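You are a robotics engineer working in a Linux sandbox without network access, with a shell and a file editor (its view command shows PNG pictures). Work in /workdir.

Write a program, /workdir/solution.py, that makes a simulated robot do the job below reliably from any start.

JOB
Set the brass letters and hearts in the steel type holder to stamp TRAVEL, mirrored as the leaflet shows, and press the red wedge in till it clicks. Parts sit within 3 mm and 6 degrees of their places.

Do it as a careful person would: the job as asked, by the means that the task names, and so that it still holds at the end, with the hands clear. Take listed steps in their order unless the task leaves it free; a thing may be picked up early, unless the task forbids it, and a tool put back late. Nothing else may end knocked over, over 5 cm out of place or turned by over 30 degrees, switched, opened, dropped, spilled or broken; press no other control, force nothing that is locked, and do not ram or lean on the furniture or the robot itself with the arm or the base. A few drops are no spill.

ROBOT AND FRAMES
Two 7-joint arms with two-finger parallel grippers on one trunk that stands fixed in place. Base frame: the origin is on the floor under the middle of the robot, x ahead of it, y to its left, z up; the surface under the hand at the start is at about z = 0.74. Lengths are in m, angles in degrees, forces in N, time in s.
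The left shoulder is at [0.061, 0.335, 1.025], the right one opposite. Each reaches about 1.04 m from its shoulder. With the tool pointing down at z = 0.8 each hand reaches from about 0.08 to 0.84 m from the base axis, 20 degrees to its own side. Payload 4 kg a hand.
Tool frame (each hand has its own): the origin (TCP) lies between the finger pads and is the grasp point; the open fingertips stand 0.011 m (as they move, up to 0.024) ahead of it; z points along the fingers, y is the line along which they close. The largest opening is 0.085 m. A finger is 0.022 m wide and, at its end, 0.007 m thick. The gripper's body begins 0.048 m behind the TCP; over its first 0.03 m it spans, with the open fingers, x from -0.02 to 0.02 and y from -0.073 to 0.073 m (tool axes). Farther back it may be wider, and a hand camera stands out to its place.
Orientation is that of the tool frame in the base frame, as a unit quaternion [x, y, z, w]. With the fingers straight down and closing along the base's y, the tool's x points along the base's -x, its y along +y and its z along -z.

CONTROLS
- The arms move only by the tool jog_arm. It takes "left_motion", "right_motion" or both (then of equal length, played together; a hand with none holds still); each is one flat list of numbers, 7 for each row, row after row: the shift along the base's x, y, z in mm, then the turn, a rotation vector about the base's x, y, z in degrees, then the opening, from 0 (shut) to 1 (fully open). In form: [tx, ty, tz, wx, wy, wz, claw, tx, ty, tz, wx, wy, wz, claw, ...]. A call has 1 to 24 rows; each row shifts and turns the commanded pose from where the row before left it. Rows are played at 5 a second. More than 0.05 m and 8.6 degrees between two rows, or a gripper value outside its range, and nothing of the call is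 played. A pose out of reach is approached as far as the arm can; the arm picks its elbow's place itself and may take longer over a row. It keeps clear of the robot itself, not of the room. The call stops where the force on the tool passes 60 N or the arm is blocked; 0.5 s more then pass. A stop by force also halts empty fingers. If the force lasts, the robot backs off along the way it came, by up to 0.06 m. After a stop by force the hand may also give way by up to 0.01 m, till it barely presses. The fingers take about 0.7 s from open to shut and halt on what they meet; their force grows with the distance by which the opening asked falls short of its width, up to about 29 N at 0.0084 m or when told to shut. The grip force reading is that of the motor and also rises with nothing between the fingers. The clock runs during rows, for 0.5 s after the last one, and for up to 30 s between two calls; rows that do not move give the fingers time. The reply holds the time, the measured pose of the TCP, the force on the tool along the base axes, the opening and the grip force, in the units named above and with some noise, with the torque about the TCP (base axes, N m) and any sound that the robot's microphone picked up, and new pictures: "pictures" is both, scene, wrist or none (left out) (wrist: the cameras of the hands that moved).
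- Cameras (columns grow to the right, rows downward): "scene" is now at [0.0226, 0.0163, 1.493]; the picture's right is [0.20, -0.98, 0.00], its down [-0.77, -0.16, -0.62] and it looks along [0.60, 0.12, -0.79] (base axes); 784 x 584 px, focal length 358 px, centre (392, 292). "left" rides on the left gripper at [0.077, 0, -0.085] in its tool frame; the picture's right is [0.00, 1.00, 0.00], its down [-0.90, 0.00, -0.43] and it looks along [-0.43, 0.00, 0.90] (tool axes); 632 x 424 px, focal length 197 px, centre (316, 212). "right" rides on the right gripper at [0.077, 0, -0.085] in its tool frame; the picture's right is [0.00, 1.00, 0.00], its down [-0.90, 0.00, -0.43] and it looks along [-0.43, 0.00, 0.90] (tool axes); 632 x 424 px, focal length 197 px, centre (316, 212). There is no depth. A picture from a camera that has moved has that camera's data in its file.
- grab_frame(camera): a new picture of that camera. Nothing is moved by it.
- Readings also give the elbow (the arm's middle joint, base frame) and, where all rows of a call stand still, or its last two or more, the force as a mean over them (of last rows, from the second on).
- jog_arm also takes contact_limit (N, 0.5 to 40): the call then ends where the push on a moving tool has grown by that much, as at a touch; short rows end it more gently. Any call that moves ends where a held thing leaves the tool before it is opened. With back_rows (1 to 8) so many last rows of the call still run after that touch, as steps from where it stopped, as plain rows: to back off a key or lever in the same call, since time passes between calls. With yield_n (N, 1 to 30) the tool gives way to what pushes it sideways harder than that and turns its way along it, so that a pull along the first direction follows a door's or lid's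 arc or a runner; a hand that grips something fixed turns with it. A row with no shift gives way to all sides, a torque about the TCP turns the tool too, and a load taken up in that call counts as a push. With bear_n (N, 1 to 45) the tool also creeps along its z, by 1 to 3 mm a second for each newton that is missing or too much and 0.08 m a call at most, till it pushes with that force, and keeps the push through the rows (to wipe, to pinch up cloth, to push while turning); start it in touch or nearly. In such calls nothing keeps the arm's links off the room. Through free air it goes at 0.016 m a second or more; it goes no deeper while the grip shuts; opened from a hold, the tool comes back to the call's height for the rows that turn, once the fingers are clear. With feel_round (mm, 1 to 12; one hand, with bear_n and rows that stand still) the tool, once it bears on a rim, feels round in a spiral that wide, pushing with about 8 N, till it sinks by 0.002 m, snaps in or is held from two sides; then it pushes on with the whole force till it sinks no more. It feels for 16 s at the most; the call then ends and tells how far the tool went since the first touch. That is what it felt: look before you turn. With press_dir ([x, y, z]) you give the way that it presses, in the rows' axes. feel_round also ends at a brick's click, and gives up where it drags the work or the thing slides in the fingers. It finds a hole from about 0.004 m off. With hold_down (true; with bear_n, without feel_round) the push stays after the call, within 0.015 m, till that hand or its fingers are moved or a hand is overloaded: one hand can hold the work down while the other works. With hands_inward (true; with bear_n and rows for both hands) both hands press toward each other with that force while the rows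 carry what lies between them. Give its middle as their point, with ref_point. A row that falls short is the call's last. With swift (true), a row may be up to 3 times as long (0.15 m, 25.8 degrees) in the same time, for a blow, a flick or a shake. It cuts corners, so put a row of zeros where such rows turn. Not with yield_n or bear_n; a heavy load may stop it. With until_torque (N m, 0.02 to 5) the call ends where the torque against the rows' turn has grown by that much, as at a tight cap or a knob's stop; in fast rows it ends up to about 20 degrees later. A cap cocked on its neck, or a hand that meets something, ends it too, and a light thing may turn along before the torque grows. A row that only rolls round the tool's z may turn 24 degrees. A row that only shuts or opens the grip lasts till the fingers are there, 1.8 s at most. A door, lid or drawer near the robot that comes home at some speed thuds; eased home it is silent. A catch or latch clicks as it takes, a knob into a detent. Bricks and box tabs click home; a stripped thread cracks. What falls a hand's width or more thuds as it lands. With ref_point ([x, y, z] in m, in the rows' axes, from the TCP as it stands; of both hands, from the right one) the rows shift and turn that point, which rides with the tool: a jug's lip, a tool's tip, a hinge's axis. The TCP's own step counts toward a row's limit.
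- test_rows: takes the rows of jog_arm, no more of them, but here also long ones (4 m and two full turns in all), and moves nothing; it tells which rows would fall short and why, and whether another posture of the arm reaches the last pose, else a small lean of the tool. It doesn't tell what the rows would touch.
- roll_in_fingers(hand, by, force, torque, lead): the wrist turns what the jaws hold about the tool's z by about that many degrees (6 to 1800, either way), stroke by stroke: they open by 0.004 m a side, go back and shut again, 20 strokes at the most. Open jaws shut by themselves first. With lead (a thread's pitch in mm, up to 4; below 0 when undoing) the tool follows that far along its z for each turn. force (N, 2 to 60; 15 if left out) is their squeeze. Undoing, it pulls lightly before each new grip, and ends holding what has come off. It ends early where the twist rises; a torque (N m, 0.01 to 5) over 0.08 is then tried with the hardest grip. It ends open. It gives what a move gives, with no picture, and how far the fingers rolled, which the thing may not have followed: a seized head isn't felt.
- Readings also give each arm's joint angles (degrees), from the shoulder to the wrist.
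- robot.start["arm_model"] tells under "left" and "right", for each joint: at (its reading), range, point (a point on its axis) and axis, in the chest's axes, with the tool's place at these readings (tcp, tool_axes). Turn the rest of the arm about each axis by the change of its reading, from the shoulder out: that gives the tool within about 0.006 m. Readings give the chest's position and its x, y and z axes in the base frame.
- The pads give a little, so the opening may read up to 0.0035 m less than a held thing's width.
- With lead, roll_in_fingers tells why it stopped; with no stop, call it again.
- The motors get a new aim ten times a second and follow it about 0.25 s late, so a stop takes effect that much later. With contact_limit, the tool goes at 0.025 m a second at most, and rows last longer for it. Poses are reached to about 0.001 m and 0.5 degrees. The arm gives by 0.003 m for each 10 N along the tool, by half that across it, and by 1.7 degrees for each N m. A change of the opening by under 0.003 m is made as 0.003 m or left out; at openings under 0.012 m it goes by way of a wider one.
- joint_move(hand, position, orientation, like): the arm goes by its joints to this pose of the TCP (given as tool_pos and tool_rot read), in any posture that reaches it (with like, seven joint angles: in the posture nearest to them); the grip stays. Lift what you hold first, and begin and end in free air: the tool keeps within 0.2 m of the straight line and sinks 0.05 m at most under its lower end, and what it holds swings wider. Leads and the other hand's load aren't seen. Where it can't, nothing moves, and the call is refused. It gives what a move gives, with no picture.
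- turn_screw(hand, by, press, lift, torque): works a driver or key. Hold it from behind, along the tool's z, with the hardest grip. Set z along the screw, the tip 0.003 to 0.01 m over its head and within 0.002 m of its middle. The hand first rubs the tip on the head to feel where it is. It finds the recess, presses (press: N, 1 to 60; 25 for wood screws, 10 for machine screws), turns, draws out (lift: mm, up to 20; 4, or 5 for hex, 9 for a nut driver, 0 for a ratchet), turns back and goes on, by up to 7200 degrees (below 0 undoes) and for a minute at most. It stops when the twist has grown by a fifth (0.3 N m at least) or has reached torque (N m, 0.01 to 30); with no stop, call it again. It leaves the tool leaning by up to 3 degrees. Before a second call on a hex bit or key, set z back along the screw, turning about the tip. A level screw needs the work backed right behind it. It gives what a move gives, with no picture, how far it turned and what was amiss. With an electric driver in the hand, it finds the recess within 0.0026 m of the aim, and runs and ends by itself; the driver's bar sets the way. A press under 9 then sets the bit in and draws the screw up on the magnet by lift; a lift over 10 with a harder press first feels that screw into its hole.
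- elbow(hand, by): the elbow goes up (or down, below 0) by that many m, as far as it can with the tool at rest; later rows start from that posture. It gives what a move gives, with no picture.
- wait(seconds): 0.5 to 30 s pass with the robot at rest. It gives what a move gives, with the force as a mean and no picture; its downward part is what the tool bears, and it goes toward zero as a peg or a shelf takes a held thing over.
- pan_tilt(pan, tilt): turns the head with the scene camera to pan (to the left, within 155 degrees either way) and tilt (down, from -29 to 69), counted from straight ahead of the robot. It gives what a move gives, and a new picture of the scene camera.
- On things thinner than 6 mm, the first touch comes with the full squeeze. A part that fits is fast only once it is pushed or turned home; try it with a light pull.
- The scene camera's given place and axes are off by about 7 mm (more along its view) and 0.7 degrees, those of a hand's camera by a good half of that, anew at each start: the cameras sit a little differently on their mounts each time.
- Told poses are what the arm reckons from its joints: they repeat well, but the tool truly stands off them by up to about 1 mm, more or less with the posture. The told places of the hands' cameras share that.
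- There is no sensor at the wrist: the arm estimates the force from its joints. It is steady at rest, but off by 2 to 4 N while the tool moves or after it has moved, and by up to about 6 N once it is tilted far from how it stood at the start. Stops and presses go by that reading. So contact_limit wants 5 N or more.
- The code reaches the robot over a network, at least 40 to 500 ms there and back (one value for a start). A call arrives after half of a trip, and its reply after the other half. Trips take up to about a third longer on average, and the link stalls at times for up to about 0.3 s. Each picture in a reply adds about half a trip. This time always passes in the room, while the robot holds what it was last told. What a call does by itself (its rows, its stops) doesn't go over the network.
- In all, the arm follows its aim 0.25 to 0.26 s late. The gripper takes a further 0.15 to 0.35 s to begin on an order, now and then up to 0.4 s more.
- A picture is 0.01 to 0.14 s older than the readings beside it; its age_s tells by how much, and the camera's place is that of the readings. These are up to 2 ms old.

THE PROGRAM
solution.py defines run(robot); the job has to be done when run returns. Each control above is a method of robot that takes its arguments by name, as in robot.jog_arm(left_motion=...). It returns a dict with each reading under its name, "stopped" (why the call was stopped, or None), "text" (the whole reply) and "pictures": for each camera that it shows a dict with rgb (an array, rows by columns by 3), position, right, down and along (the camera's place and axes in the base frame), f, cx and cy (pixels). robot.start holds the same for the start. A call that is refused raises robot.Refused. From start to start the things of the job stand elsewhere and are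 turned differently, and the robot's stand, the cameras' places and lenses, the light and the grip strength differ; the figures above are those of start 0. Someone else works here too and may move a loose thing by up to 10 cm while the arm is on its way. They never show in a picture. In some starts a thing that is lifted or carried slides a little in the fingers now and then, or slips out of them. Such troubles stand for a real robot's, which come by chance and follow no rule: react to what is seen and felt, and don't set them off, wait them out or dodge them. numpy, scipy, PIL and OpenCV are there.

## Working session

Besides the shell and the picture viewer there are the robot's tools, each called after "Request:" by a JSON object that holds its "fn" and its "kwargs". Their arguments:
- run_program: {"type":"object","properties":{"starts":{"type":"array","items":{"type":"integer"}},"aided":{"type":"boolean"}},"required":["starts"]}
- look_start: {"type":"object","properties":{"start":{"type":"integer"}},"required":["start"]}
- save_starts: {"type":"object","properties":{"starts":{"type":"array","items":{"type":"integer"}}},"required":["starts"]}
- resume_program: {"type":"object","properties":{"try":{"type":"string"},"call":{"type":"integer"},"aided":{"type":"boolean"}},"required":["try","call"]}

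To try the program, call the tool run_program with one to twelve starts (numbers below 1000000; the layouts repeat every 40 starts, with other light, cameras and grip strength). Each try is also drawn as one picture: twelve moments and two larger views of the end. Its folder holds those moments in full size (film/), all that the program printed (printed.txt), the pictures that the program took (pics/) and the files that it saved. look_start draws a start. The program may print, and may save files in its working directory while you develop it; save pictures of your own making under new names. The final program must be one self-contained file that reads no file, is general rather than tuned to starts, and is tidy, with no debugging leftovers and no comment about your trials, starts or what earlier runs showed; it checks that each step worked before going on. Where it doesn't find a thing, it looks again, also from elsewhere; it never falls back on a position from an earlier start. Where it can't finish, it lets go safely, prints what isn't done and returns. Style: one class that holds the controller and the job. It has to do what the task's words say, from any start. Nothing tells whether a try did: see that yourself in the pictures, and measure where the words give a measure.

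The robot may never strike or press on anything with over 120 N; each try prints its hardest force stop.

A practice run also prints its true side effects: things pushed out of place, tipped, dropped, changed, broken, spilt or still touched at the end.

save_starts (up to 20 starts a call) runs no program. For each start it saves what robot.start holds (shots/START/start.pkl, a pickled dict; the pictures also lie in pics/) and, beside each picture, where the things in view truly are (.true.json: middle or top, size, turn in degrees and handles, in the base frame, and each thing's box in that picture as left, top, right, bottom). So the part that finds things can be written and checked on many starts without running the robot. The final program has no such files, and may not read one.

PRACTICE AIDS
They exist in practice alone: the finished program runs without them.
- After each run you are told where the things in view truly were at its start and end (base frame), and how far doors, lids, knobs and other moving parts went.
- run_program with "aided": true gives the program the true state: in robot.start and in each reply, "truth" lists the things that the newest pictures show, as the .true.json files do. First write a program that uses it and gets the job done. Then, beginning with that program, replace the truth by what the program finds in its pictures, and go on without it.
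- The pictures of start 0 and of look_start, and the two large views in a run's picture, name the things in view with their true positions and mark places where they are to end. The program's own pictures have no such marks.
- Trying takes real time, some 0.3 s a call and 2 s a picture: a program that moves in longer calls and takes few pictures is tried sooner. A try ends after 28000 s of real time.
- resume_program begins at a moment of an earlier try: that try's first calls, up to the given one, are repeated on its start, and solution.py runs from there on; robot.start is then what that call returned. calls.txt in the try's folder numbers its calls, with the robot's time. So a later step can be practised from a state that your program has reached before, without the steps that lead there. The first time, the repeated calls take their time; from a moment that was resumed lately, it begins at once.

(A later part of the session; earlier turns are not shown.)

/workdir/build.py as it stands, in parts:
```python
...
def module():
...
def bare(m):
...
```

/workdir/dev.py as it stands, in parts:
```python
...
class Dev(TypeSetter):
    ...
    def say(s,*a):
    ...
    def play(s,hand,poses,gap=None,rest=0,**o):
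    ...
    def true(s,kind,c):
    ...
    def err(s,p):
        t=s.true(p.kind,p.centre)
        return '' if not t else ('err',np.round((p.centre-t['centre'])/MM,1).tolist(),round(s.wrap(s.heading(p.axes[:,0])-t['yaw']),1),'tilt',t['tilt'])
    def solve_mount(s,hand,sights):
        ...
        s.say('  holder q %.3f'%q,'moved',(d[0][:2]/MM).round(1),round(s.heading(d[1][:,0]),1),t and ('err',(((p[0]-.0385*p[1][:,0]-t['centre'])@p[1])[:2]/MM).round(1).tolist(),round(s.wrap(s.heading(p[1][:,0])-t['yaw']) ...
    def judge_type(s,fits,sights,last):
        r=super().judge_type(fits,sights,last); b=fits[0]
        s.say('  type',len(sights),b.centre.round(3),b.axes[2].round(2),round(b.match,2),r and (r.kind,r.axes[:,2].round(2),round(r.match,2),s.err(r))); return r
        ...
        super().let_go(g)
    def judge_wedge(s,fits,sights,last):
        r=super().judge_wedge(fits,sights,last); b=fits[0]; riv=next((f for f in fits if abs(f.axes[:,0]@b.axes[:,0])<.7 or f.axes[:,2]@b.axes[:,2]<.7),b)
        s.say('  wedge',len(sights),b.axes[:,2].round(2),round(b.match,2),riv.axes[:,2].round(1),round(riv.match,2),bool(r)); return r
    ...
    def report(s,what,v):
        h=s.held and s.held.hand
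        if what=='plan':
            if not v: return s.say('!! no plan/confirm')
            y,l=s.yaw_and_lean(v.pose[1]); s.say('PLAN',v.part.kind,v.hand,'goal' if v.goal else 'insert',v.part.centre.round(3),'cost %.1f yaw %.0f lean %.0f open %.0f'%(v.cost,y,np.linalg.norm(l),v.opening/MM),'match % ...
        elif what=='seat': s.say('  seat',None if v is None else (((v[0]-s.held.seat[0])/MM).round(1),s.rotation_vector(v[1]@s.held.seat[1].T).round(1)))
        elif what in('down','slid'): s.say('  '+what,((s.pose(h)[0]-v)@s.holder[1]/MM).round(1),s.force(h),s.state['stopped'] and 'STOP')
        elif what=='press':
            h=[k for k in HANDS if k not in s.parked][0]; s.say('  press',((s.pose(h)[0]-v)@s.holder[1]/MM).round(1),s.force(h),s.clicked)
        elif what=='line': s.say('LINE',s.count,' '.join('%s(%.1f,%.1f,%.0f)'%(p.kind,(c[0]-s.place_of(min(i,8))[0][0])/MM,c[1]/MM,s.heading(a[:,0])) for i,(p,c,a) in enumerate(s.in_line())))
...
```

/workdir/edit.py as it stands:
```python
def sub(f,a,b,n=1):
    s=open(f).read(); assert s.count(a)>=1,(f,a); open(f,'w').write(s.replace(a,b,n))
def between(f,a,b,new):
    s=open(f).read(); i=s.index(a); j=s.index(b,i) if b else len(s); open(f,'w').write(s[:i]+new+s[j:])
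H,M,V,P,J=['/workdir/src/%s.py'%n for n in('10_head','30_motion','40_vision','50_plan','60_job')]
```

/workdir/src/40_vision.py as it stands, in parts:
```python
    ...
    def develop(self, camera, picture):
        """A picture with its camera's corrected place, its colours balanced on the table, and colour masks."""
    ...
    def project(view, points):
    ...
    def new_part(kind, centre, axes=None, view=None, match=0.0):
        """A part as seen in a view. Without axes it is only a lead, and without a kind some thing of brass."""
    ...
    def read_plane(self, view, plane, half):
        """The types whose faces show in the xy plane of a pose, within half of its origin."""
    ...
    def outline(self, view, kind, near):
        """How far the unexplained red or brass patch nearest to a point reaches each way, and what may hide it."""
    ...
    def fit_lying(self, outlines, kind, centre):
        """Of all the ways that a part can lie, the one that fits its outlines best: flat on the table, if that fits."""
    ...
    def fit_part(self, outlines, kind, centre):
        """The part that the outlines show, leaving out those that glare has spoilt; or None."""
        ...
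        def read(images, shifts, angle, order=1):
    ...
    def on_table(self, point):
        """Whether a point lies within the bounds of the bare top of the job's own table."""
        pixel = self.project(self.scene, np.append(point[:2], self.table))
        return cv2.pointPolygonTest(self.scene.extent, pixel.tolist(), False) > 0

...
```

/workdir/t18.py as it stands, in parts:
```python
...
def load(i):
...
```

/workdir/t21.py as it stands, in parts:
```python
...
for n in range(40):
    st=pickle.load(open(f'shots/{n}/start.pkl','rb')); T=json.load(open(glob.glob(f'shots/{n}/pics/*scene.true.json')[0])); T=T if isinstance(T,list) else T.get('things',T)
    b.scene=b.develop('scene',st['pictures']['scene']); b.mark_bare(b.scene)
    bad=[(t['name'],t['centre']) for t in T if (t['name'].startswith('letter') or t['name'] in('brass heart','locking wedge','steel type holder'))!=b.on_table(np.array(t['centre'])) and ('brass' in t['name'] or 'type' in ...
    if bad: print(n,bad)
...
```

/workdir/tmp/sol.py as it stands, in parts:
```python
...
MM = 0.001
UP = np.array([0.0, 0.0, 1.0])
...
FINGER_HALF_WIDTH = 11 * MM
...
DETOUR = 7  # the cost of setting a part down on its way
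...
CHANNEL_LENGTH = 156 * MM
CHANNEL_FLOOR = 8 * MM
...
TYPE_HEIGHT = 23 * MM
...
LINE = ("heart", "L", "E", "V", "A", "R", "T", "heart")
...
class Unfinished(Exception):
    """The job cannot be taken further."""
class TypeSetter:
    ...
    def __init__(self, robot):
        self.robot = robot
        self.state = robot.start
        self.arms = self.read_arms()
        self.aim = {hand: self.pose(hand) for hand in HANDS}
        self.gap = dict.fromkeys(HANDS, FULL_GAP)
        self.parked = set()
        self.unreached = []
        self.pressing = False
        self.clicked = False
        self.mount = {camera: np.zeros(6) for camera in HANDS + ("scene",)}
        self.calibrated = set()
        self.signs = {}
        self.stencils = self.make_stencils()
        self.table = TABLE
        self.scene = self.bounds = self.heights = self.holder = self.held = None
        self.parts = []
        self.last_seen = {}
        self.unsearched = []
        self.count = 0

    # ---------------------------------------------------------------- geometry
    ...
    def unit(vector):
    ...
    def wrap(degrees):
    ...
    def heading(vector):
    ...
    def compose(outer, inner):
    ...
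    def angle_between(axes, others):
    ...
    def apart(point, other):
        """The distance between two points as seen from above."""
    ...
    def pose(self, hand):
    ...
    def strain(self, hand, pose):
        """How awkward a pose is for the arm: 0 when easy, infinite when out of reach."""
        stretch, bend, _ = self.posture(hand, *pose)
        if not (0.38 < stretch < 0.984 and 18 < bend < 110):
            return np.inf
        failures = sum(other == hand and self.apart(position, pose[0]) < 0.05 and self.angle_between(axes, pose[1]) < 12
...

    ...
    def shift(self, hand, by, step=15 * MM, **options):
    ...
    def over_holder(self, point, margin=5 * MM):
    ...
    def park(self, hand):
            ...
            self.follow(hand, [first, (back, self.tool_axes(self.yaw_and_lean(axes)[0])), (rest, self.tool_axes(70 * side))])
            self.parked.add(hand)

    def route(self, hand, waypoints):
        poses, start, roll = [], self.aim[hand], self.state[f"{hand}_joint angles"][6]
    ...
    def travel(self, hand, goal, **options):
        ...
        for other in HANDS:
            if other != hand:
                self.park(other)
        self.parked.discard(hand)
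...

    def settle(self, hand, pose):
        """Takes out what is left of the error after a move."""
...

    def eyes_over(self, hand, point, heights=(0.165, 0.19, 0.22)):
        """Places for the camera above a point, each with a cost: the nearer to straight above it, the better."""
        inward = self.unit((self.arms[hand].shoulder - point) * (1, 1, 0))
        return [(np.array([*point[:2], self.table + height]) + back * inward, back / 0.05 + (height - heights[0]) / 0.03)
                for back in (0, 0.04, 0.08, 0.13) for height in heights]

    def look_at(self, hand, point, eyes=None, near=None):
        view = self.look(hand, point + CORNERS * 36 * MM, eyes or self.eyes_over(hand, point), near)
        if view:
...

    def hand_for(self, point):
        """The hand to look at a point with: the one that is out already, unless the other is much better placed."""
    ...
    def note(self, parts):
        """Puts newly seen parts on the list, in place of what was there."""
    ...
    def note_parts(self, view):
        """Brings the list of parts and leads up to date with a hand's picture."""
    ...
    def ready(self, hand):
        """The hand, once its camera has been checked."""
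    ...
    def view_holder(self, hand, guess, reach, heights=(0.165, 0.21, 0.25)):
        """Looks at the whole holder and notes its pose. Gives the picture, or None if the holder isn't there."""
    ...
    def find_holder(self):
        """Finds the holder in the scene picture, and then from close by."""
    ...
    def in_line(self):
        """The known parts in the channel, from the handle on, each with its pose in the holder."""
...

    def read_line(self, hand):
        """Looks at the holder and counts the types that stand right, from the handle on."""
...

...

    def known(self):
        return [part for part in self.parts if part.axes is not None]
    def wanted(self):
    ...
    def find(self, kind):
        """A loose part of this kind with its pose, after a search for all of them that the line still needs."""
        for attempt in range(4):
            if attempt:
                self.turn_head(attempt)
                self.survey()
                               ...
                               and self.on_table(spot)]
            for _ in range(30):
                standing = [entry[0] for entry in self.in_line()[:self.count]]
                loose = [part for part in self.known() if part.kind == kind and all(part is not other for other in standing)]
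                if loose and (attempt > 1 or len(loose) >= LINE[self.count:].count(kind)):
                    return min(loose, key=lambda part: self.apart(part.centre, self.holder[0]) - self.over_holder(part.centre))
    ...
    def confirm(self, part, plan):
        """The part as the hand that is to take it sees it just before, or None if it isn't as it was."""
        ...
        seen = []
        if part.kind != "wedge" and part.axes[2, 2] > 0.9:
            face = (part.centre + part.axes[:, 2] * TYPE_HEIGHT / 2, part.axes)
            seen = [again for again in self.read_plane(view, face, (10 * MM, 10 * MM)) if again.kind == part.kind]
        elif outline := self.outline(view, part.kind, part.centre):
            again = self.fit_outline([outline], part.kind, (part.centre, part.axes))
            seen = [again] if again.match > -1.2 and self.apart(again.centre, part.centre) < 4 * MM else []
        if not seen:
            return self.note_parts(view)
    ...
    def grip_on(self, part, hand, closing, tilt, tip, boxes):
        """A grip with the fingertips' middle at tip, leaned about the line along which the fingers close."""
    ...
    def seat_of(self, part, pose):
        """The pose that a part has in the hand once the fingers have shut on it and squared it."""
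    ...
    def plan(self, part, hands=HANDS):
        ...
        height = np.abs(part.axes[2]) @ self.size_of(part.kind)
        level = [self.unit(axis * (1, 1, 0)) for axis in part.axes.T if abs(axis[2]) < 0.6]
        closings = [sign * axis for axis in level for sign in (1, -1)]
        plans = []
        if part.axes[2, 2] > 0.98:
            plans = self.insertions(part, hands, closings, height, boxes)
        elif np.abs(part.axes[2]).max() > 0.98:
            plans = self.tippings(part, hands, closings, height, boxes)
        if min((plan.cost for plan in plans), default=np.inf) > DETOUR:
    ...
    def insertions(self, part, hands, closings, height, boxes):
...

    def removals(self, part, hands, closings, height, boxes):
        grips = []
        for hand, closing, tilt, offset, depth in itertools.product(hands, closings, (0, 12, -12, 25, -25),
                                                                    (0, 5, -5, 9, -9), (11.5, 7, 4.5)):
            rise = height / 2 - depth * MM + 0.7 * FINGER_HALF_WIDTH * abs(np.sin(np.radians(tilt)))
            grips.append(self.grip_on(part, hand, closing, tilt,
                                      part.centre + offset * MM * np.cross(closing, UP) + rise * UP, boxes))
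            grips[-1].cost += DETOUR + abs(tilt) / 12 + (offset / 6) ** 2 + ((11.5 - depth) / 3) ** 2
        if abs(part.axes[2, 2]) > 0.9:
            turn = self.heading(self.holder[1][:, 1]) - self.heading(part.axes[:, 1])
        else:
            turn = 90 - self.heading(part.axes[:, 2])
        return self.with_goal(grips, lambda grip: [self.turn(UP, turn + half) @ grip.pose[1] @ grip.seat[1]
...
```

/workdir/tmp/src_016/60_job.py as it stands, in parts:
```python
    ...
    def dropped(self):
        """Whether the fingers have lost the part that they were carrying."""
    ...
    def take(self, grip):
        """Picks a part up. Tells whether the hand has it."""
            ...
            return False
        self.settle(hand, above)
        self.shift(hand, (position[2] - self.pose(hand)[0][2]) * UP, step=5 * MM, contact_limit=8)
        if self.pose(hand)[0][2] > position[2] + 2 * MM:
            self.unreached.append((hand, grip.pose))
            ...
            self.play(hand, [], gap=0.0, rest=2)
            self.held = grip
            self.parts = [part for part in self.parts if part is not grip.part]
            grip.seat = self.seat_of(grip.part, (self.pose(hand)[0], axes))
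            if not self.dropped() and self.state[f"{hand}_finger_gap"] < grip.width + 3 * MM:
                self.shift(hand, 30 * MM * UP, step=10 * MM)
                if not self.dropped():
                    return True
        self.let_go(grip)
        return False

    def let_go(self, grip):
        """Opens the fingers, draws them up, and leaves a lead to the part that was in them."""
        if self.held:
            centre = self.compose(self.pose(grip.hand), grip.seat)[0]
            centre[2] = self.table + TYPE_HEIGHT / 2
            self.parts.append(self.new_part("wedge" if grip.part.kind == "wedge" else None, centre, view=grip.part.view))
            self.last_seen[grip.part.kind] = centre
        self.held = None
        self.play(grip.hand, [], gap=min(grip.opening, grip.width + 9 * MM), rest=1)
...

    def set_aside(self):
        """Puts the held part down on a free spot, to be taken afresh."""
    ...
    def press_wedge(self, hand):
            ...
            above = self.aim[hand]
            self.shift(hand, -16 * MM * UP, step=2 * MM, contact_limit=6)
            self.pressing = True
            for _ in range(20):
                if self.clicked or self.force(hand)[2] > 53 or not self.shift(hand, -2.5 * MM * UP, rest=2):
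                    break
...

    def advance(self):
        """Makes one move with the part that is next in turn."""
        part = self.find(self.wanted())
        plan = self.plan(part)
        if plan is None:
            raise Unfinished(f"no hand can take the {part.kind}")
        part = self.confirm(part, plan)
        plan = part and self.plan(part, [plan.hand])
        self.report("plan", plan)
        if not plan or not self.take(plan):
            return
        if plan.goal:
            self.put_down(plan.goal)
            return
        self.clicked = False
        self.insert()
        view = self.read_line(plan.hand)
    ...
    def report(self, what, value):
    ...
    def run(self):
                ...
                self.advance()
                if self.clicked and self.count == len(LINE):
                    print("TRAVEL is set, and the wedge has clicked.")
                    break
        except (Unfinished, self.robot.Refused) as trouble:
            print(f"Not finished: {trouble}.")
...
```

View /workdir/tmp/a.png

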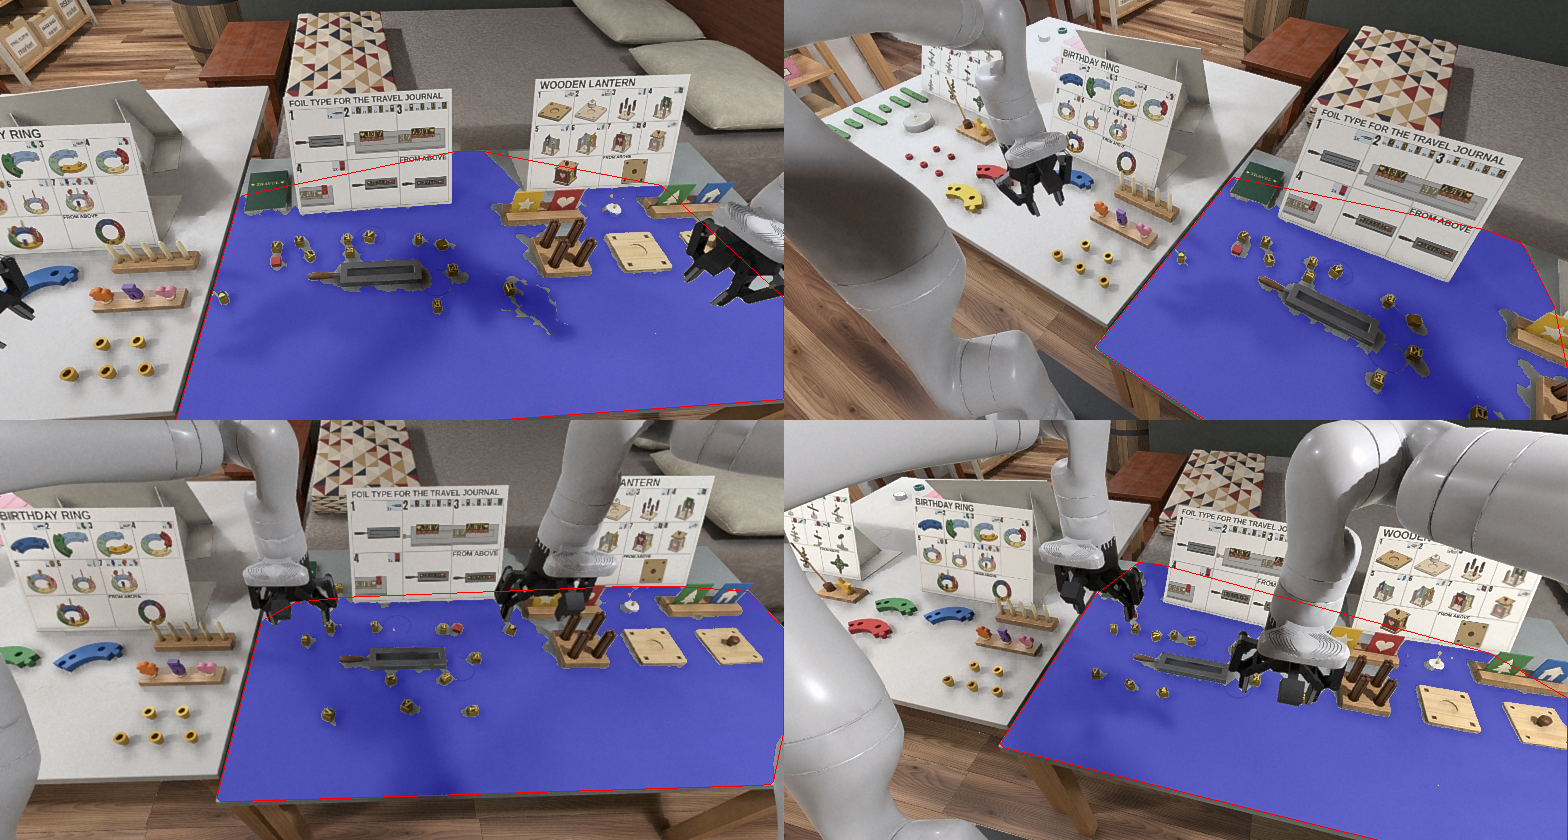

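```bash
cd /workdir; python - <<'E'
from edit import *
sub(V,"pixel.tolist(), False) > 0","pixel.tolist(), True) > -6")
import pickle,numpy as np,build,cv2,json,glob
from PIL import Image
m=build.module(); b=build.bare(m)
p=pickle.load(open(f'/workdir/shots/9/start.pkl','rb'))['pictures']['scene']; s=b.develop('scene',p); c=b.project(s,np.array([.872,.115,.752]))
a=cv2.resize(cv2.getRectSubPix(p['rgb'],(240,120),tuple(c)),None,fx=4,fy=4,interpolation=cv2.INTER_CUBIC); cv2.circle(a,(480,240),40,(255,0,255)); Image.fromarray(a).save('tmp/a.png')
for n in range(40):
    T=json.load(open(glob.glob(f'shots/{n}/pics/*scene.true.json')[0])); T=T if isinstance(T,list) else T['things']
    h=[t['centre'] for t in T if 'steel' in t['name']]; P=[(t['centre'][0],t['centre'][1],t['name'][:9]) for t in T if t['name'].startswith('letter') and t['name'][7] not in 'fkpy' or t['name'] in('brass heart','locking wedge')]
    print(n,h and h[0][:2],len(P),max(P),max(P,key=lambda p:p[1])[:2],min(P,key=lambda p:p[1])[:2])
E
python t21.py | uniq
```

```text
0 [] 9 (0.736, 0.074, 'brass hea') (0.553, 0.417) (0.71, -0.25)
1 [0.56, 0.118] 9 (0.724, 0.16, 'locking w') (0.453, 0.307) (0.67, -0.129)
2 [0.56, 0.068] 9 (0.638, 0.044, 'letter t ') (0.582, 0.28) (0.601, -0.279)
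3 [0.56, 0.018] 9 (0.672, 0.003, 'letter a ') (0.514, 0.336) (0.494, -0.31)
4 [0.61, -0.032] 9 (0.755, -0.05, 'letter t ') (0.712, 0.277) (0.639, -0.372)
5 [0.56, 0.018] 9 (0.677, -0.173, 'locking w') (0.478, 0.24) (0.418, -0.283)
6 [] 9 (0.81, 0.047, 'letter l ') (0.748, 0.39) (0.689, -0.174)
7 [] 9 (0.691, -0.017, 'letter t ') (0.622, 0.252) (0.642, -0.295)
8 [] 9 (0.694, -0.143, 'letter t ') (0.509, 0.479) (0.694, -0.143)
9 [0.61, -0.032] 9 (0.872, 0.115, 'letter r ') (0.675, 0.189) (0.696, -0.352)
10 [] 9 (0.798, 0.28, 'brass hea') (0.589, 0.359) (0.542, -0.217)
11 [] 9 (0.693, 0.17, 'letter t ') (0.645, 0.39) (0.619, -0.163)
12 [] 9 (0.728, -0.063, 'letter t ') (0.604, 0.27) (0.404, -0.335)
13 [] 9 (0.707, 0.082, 'letter a ') (0.66, 0.432) (0.602, -0.193)
14 [] 9 (0.7, -0.092, 'locking w') (0.5, 0.143) (0.559, -0.154)
15 [] 9 (0.727, 0.324, 'brass hea') (0.723, 0.394) (0.658, -0.116)
16 [0.56, 0.018] 9 (0.747, 0.252, 'letter l ') (0.747, 0.252) (0.718, -0.319)
17 [0.56, 0.018] 9 (0.719, 0.198, 'brass hea') (0.686, 0.311) (0.652, -0.199)
18 [0.66, 0.068] 9 (0.78, 0.299, 'brass hea') (0.695, 0.369) (0.611, -0.147)
19 [0.61, 0.068] 9 (0.731, 0.279, 'brass hea') (0.633, 0.31) (0.666, -0.198)
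20 [] 9 (0.682, 0.44, 'locking w') (0.682, 0.44) (0.48, -0.229)
21 [0.66, -0.032] 9 (0.714, 0.266, 'letter v ') (0.714, 0.266) (0.638, -0.4)
22 [0.61, 0.018] 9 (0.773, 0.15, 'letter v ') (0.773, 0.15) (0.752, -0.294)
23 [] 9 (0.7, -0.039, 'letter v ') (0.593, 0.167) (0.553, -0.399)
24 [] 9 (0.759, 0.044, 'letter r ') (0.632, 0.288) (0.536, -0.254)
25 [] 9 (0.749, 0.235, 'letter v ') (0.651, 0.272) (0.708, -0.383)
26 [0.61, 0.068] 9 (0.787, 0.28, 'letter l ') (0.563, 0.312) (0.742, -0.227)
27 [] 9 (0.751, 0.456, 'letter l ') (0.751, 0.456) (0.51, -0.175)
28 [0.56, 0.168] 9 (0.728, 0.065, 'brass hea') (0.573, 0.362) (0.585, -0.161)
29 [0.56, 0.168] 9 (0.755, 0.326, 'brass hea') (0.482, 0.423) (0.553, -0.196)
30 [0.56, 0.118] 9 (0.695, 0.121, 'brass hea') (0.493, 0.221) (0.519, -0.232)
31 [0.56, 0.168] 9 (0.701, 0.023, 'brass hea') (0.554, 0.416) (0.701, 0.023)
32 [0.56, 0.068] 9 (0.723, -0.205, 'letter t ') (0.524, 0.326) (0.533, -0.23)
33 [0.66, 0.068] 9 (0.786, 0.158, 'locking w') (0.657, 0.321) (0.712, -0.125)
34 [0.56, 0.168] 9 (0.727, 0.249, 'letter l ') (0.646, 0.452) (0.443, -0.037)
35 [0.66, -0.032] 9 (0.768, -0.288, 'brass hea') (0.764, 0.237) (0.679, -0.291)
36 [0.66, 0.068] 9 (0.792, -0.132, 'locking w') (0.758, 0.349) (0.555, -0.248)
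37 [] 9 (0.778, -0.106, 'letter e ') (0.634, 0.328) (0.778, -0.106)
38 [0.66, 0.168] 9 (0.832, 0.36, 'locking w') (0.751, 0.393) (0.627, -0.164)
39 [] 9 (0.835, 0.225, 'letter v ') (0.835, 0.225) (0.615, -0.313)
9 [('letter r type', [0.872, 0.115, 0.752])]
runs/014_start5 [] [array([0.26, 0.37, 0.75])]
runs/014_start5 [] [array([0.26, 0.39, 0.75])]
runs/016_start3 [] [array([0.26, 0.38, 0.75])]
runs/016_start3 [] [array([0.26, 0.37, 0.75])]
runs/016_start3 [] [array([0.26, 0.38, 0.75])]
```

View /workdir/tmp/a.png

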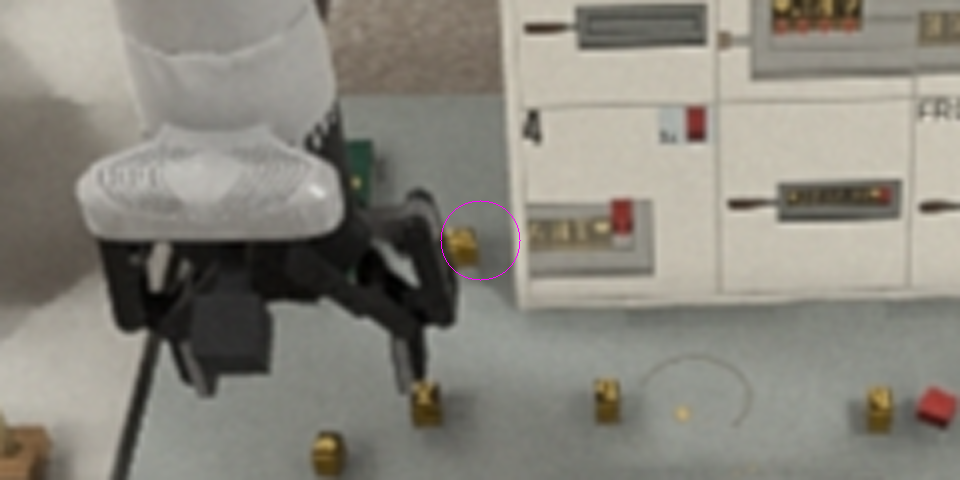

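```bash
cd /workdir; python - <<'E'
from edit import *
sub(V,"pixel.tolist(), True) > -6","pixel.tolist(), True) > -4")
sub(M,"        if not (0.38 < stretch < 0.984 and 18 < bend < 110):","        if not (0.38 < stretch < 0.984 and 18 < bend < 110 and np.hypot(*pose[0][:2]) > 0.3):")
sub(M,"        self.count = 0\n","        self.count = self.setbacks = 0\n")
between(P,"    def eyes_over(self","    def look_at(self",'''    def eyes_over(self, hand, point, heights=(0.165, 0.19, 0.22)):
        """Places for the camera above a point, each with a cost. After each setback they lie somewhere else."""
        point = point + 0.02 * min(self.setbacks, 3) * self.turn(UP, 137 * self.setbacks)[:, 0]
        inward = self.unit((self.arms[hand].shoulder - point) * (1, 1, 0))
        return [(np.array([*point[:2], self.table + height]) + back * inward, back / 0.05 + (height - heights[0]) / 0.03)
                for back in (0, 0.04, 0.08, 0.13) for height in heights]

''')
between(P,"    def read_line(self","    def known(self)",'''    def read_channel(self, view):
        """Reads the types in the channel and counts those that stand right, from the handle on."""
        plane = (self.holder[0] + UP * (CHANNEL_FLOOR + TYPE_HEIGHT), self.holder[1])
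        self.note(self.read_plane(view, plane, (CHANNEL_LENGTH / 2, 4 * MM)))
        self.note_parts(view)
        right = [part.kind == kind and self.angle_between(axes, np.eye(3)) < 12 and abs(centre[1]) < 3.5 * MM
                 for (part, centre, axes), kind in zip(self.in_line(), LINE)]
        self.count = (right + [False]).index(False)

    def read_line(self, hand):
        """Looks at the holder and reads the line; once more from higher up if something in it stays unread."""
        for heights in ((0.165, 0.21, 0.25), (0.2, 0.24)):
            view = self.view_holder(hand, self.holder, 10 * MM, heights) or self.find_holder()
            self.read_channel(view)
            if not any(part.kind is None and self.over_holder(part.centre) for part in self.parts):
                break
        return view

    def examine(self, lead, kind):
        """Looks at a lead from above and, unless that settles it, from four sides to see how it lies."""
        lead.visits += 1
        hand = self.ready(self.hand_for(lead.centre))
        view = self.look_at(hand, lead.centre)
        if view and self.over_holder(lead.centre, 0):
            self.read_channel(view)
        outlines = [view and self.outline(view, kind, lead.centre)]
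        box = outlines[0] and self.fit_lying(outlines, kind, lead.centre)
        if not box or box.match < -2.2:
            return
        square = self.heading(box.axes[:, np.abs(box.axes[2]).argmin()]) % 90
        for turn in (45, 135, 225, 315):
            eyes = [(np.array([*box.centre[:2], self.table + height]) + span * self.turn(UP, square + turn)[:, 0], cost)
                    for span, height, cost in ((0.13, 0.16, 0), (0.1, 0.16, 1), (0.12, 0.2, 2), (0.07, 0.17, 4))]
            view = self.look_at(hand, box.centre, eyes)
            if any(self.apart(part.centre, box.centre) < 8 * MM for part in self.known()):
                return
            outlines.append(view and self.outline(view, kind, box.centre))
        part = self.fit_part([outline for outline in outlines if outline], kind, box.centre)
        if part and (kind == "wedge" or self.fallen(part)):
            self.note([part])

    def fallen(self, part):
        """Whether an unread piece of brass can be the type that was last let go."""
        near = part.kind in self.last_seen and self.apart(part.centre, self.last_seen[part.kind]) < 0.3
        return near and (part.axes[2, 2] < 0.98 or self.over_holder(part.centre))

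''')
sub(P,'''        """A loose part of this kind with its pose, after a search for all of them that the line still needs."""
        for attempt in range(4):
            if attempt:
''','''        """A loose part of this kind, after a search for all of them that the line needs; None if it needs none now."""
        for attempt in range(4):
            if attempt:
                self.setbacks += 1
''')
sub(P,'''            for _ in range(30):
                standing =''','''            for _ in range(30):
                if kind != self.wanted():
                    return None
                standing =''')
sub(P,'''            seen = [again] if again.match > -1.2 and self.apart(again.centre, part.centre) < 4 * MM else []
''','''            shift = self.apart(again.centre, part.centre)
            if again.match > -1.2 and shift < 4 * MM and not self.over_holder(part.centre):
                seen = [again]
            elif shift < 7 * MM and (part.axes[2, 2] < 0.98 or self.over_holder(part.centre)):
                seen = [part]
''')
sub(P,'''        if part.kind != "wedge" and part.axes[2, 2] > 0.9:
            face = (part.centre + part.axes[:, 2] * TYPE_HEIGHT / 2, part.axes)
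            seen = [again for again in self.read_plane(view, face, (10 * MM, 10 * MM)) if again.kind == part.kind]
        elif outline''','''        if part.match > 0:
            face = (part.centre + part.axes[:, 2] * TYPE_HEIGHT / 2, part.axes)
            seen = [again for again in self.read_plane(view, face, (10 * MM, 10 * MM)) if again.kind == part.kind]
        elif outline''')
sub(P,"if abs(axis[2]) < 0.6]","if abs(axis[2]) < 0.8]")
sub(P,'''        if part.axes[2, 2] > 0.98:
            plans = self.insertions(part, hands, closings, height, boxes)
        elif np.abs(part.axes[2]).max() > 0.98:
''','''        sure = part.match > 0 or not self.over_holder(part.centre)
        if sure and part.axes[2, 2] > 0.98:
            plans = self.insertions(part, hands, closings, height, boxes)
        elif sure and np.abs(part.axes[2]).max() > 0.98:
''')
between(P,"    def removals(self","        if abs(part.axes[2, 2]) > 0.9:",'''    def removals(self, part, hands, closings, height, boxes):
        grips = []
        leaning = np.abs(part.axes[2]).max() < 0.98  # then the pads must reach below its middle
        depths = height / 2 + np.array([5, 2.5, 0, -2.5]) * MM if leaning else np.array([11.5, 7, 4.5]) * MM
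        for hand, closing, tilt, offset, depth in itertools.product(hands, closings, (0, 12, -12, 25, -25),
                                                                    (0, 5, -5, 9, -9), depths):
            rise = height / 2 - depth + 0.7 * FINGER_HALF_WIDTH * abs(np.sin(np.radians(tilt)))
            grips.append(self.grip_on(part, hand, closing, tilt,
                                      part.centre + offset * MM * np.cross(closing, UP) + rise * UP, boxes))
            grips[-1].cost += (DETOUR + abs(tilt) / 12 + (offset / 6) ** 2 + ((depths[0] - depth) / (3 * MM)) ** 2
                               + 20 * (1 - np.abs(closing @ part.axes).max()))
''')
between(J,"        if self.pose(hand)[0][2] > position[2] + 2 * MM:","    def let_go(self",'''        if self.pose(hand)[0][2] < position[2] + 2 * MM:
            self.settle(hand, grip.pose)
            self.play(hand, [], gap=0.0, rest=2)
            self.held = grip
            grip.seat = self.seat_of(grip.part, (self.pose(hand)[0], axes))
            if not self.dropped() and (grip.goal or self.state[f"{hand}_finger_gap"] < grip.width + 3 * MM):
                self.shift(hand, 30 * MM * UP, step=10 * MM)
                if not self.dropped():
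                    return True
        if grip.goal or not self.held:
            self.unreached.append((hand, grip.pose))
        self.held = grip
        self.let_go(grip)
        return False

''')
sub(J,'''        self.settle(hand, above)
        self.shift(hand, (position[2] - self.pose(hand)[0][2]) * UP, step=5 * MM, contact_limit=8)
''','''        self.parts = [part for part in self.parts if part is not grip.part]
        self.settle(hand, above)
        self.shift(hand, (position[2] - self.pose(hand)[0][2]) * UP, step=5 * MM, contact_limit=8)
''')
sub(J,'''        if self.held:
            centre = self.compose(self.pose(grip.hand), grip.seat)[0]
            centre[2] = self.table + TYPE_HEIGHT / 2
            self.parts.append(self.new_part("wedge" if grip.part.kind == "wedge" else None, centre, view=grip.part.view))
            self.last_seen[grip.part.kind] = centre
''','''        centre = np.append(self.compose(self.pose(grip.hand), grip.seat)[0][:2], self.table + TYPE_HEIGHT / 2)
        self.parts.append(self.new_part("wedge" if grip.part.kind == "wedge" else None, centre, view=grip.part.view))
        self.last_seen[grip.part.kind] = centre
''')
sub(J,"        self.held = grip\n        self.let_go(grip)\n","        self.let_go(grip)\n")
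sub(J,'''            self.shift(hand, -16 * MM * UP, step=2 * MM, contact_limit=6)
            self.pressing = True
            for _ in range(20):
                if self.clicked or''','''            self.shift(hand, -16 * MM * UP, step=2 * MM, contact_limit=6)
            self.pressing = above[0][2] - self.pose(hand)[0][2] > 6 * MM  # any higher, and it isn't in its slot
            for _ in range(20 * self.pressing):
                if self.clicked or''')
between(J,"    def advance(self):","        if plan.goal:",'''    def advance(self):
        """Makes one move with the part that is next in turn."""
        part = self.find(self.wanted())
        plan = part and self.plan(part)
        if part and not plan:
            if self.setbacks > 3:
                raise Unfinished(f"no hand can take the {part.kind}")
            part.kind, part.axes = part.kind if part.kind == "wedge" else None, None
        part = plan and self.confirm(part, plan)
        plan = part and self.plan(part, [plan.hand])
        self.report("plan", plan)
        self.setbacks += 1
        if not plan or not self.take(plan):
            return
        self.setbacks = 0
''')
sub(J,'''                if self.clicked and self.count == len(LINE):
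                    print("TRAVEL is set, and the wedge has clicked.")
                    break
''','''                if self.clicked:
                    print("TRAVEL is set, and the wedge has clicked.", self.count)
                    break
''')
# posture reset
sub(P,'''            self.parked.add(hand)

''','''            if self.twisted(hand):
                self.state = self.robot.joint_move(
                    hand=hand, position=self.state[f"{hand}_tool_pos"], orientation=self.state[f"{hand}_tool_rot"],
                    like=self.robot.start[f"{hand}_joint angles"])
                self.aim[hand] = self.pose(hand)
            self.parked.add(hand)

    def twisted(self, hand):
        """Whether the shoulder has swung so far round that it may run into its stop."""
        swing, lift = self.state[f"{hand}_joint angles"][:2]
        return abs(swing) > 130 or lift < -30

''')
sub(P,'''            if other != hand:
                self.park(other)''','''            if other != hand or self.twisted(hand):
                self.park(other)''')
s=open('dev.py').read()
i=s.index("    def judge_type"); j=s.index("    def let_go"); s=s[:i]+'''    def fit_part(s,O,kind,c):
        r=super().fit_part(O,kind,c); s.say('  type',kind,len(O),c.round(3),r and (r.axes[:,2].round(2),r.axes[2].round(2),round(r.match,2),s.err(r))); return r
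    def park(s,hand):
        if hand not in s.parked and s.twisted(hand): s.say('!! TWISTED',s.state[hand+'_joint angles'])
        super().park(hand)
'''+s[j:]
i=s.index("    def judge_wedge"); j=s.index("    def set_aside"); s=s[:i]+s[j:]
s=s.replace("'cpu %.0f'%(time.process_time()-s.t0))","np.round(s.state[v.hand+'_joint angles'][:3]))")
s=s.replace("np.round((p.centre-t['centre'])/MM,1).tolist(),round(s.wrap(s.heading(p.axes[:,0])-t['yaw']),1),'tilt',t['tilt'])","*np.round((p.centre-t['centre'])/MM).astype(int).tolist(),round(s.wrap(s.heading(p.axes[:,0])-t['yaw'])),'tilt',t['tilt'])")
open('dev.py','w').write(s)
E
cat > lg.sh <<'E'
#!/bin/bash
# lg.sh RUNPREFIX : digest of notable log lines
for d in runs/$1*; do echo "== $d: $(cat $d/printed.txt | tr '\n' ' ' | cut -c1-200)"; grep -E "!!|mount .* False|Trace|Error|goal|  type |q 0\.0" $d/log.txt | grep -v "heard: snap\|ASIDE\|left the tool\|DEV DROP" | sed 's/array//g; s/  */ /g; s/[()'"'"']//g' | cut -c1-${2:-150} | head -${3:-30}; grep LINE $d/log.txt | tail -1 | cut -c1-200; done
E
python build.py dev.py devdrop.py; sed -n '/def take/,/def put_down/p' src/60_job.py
```

```text
1573 lines
    def take(self, grip):
        """Picks a part up. Tells whether the hand has it."""
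        hand, (position, axes) = grip.hand, grip.pose
        above = (position + 26 * MM * UP, axes)
        if not self.travel(hand, above, gap=grip.opening):
            return False
        self.parts = [part for part in self.parts if part is not grip.part]
        self.settle(hand, above)
        self.shift(hand, (position[2] - self.pose(hand)[0][2]) * UP, step=5 * MM, contact_limit=8)
        if self.pose(hand)[0][2] < position[2] + 2 * MM:
            self.settle(hand, grip.pose)
            self.play(hand, [], gap=0.0, rest=2)
            self.held = grip
            grip.seat = self.seat_of(grip.part, (self.pose(hand)[0], axes))
            if not self.dropped() and (grip.goal or self.state[f"{hand}_finger_gap"] < grip.width + 3 * MM):
                self.shift(hand, 30 * MM * UP, step=10 * MM)
                if not self.dropped():
                    return True
        if grip.goal or not self.held:
            self.unreached.append((hand, grip.pose))
        self.let_go(grip)
        return False

    def let_go(self, grip):
        """Opens the fingers, draws them up, and leaves a lead to the part that was in them."""
        centre = np.append(self.compose(self.pose(grip.hand), grip.seat)[0][:2], self.table + TYPE_HEIGHT / 2)
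        self.parts.append(self.new_part("wedge" if grip.part.kind == "wedge" else None, centre, view=grip.part.view))
        self.last_seen[grip.part.kind] = centre
        self.held = None
        self.play(grip.hand, [], gap=min(grip.opening, grip.width + 9 * MM), rest=1)
        self.shift(grip.hand, 28 * MM * UP, step=10 * MM)

    def put_down(self, goal):
```

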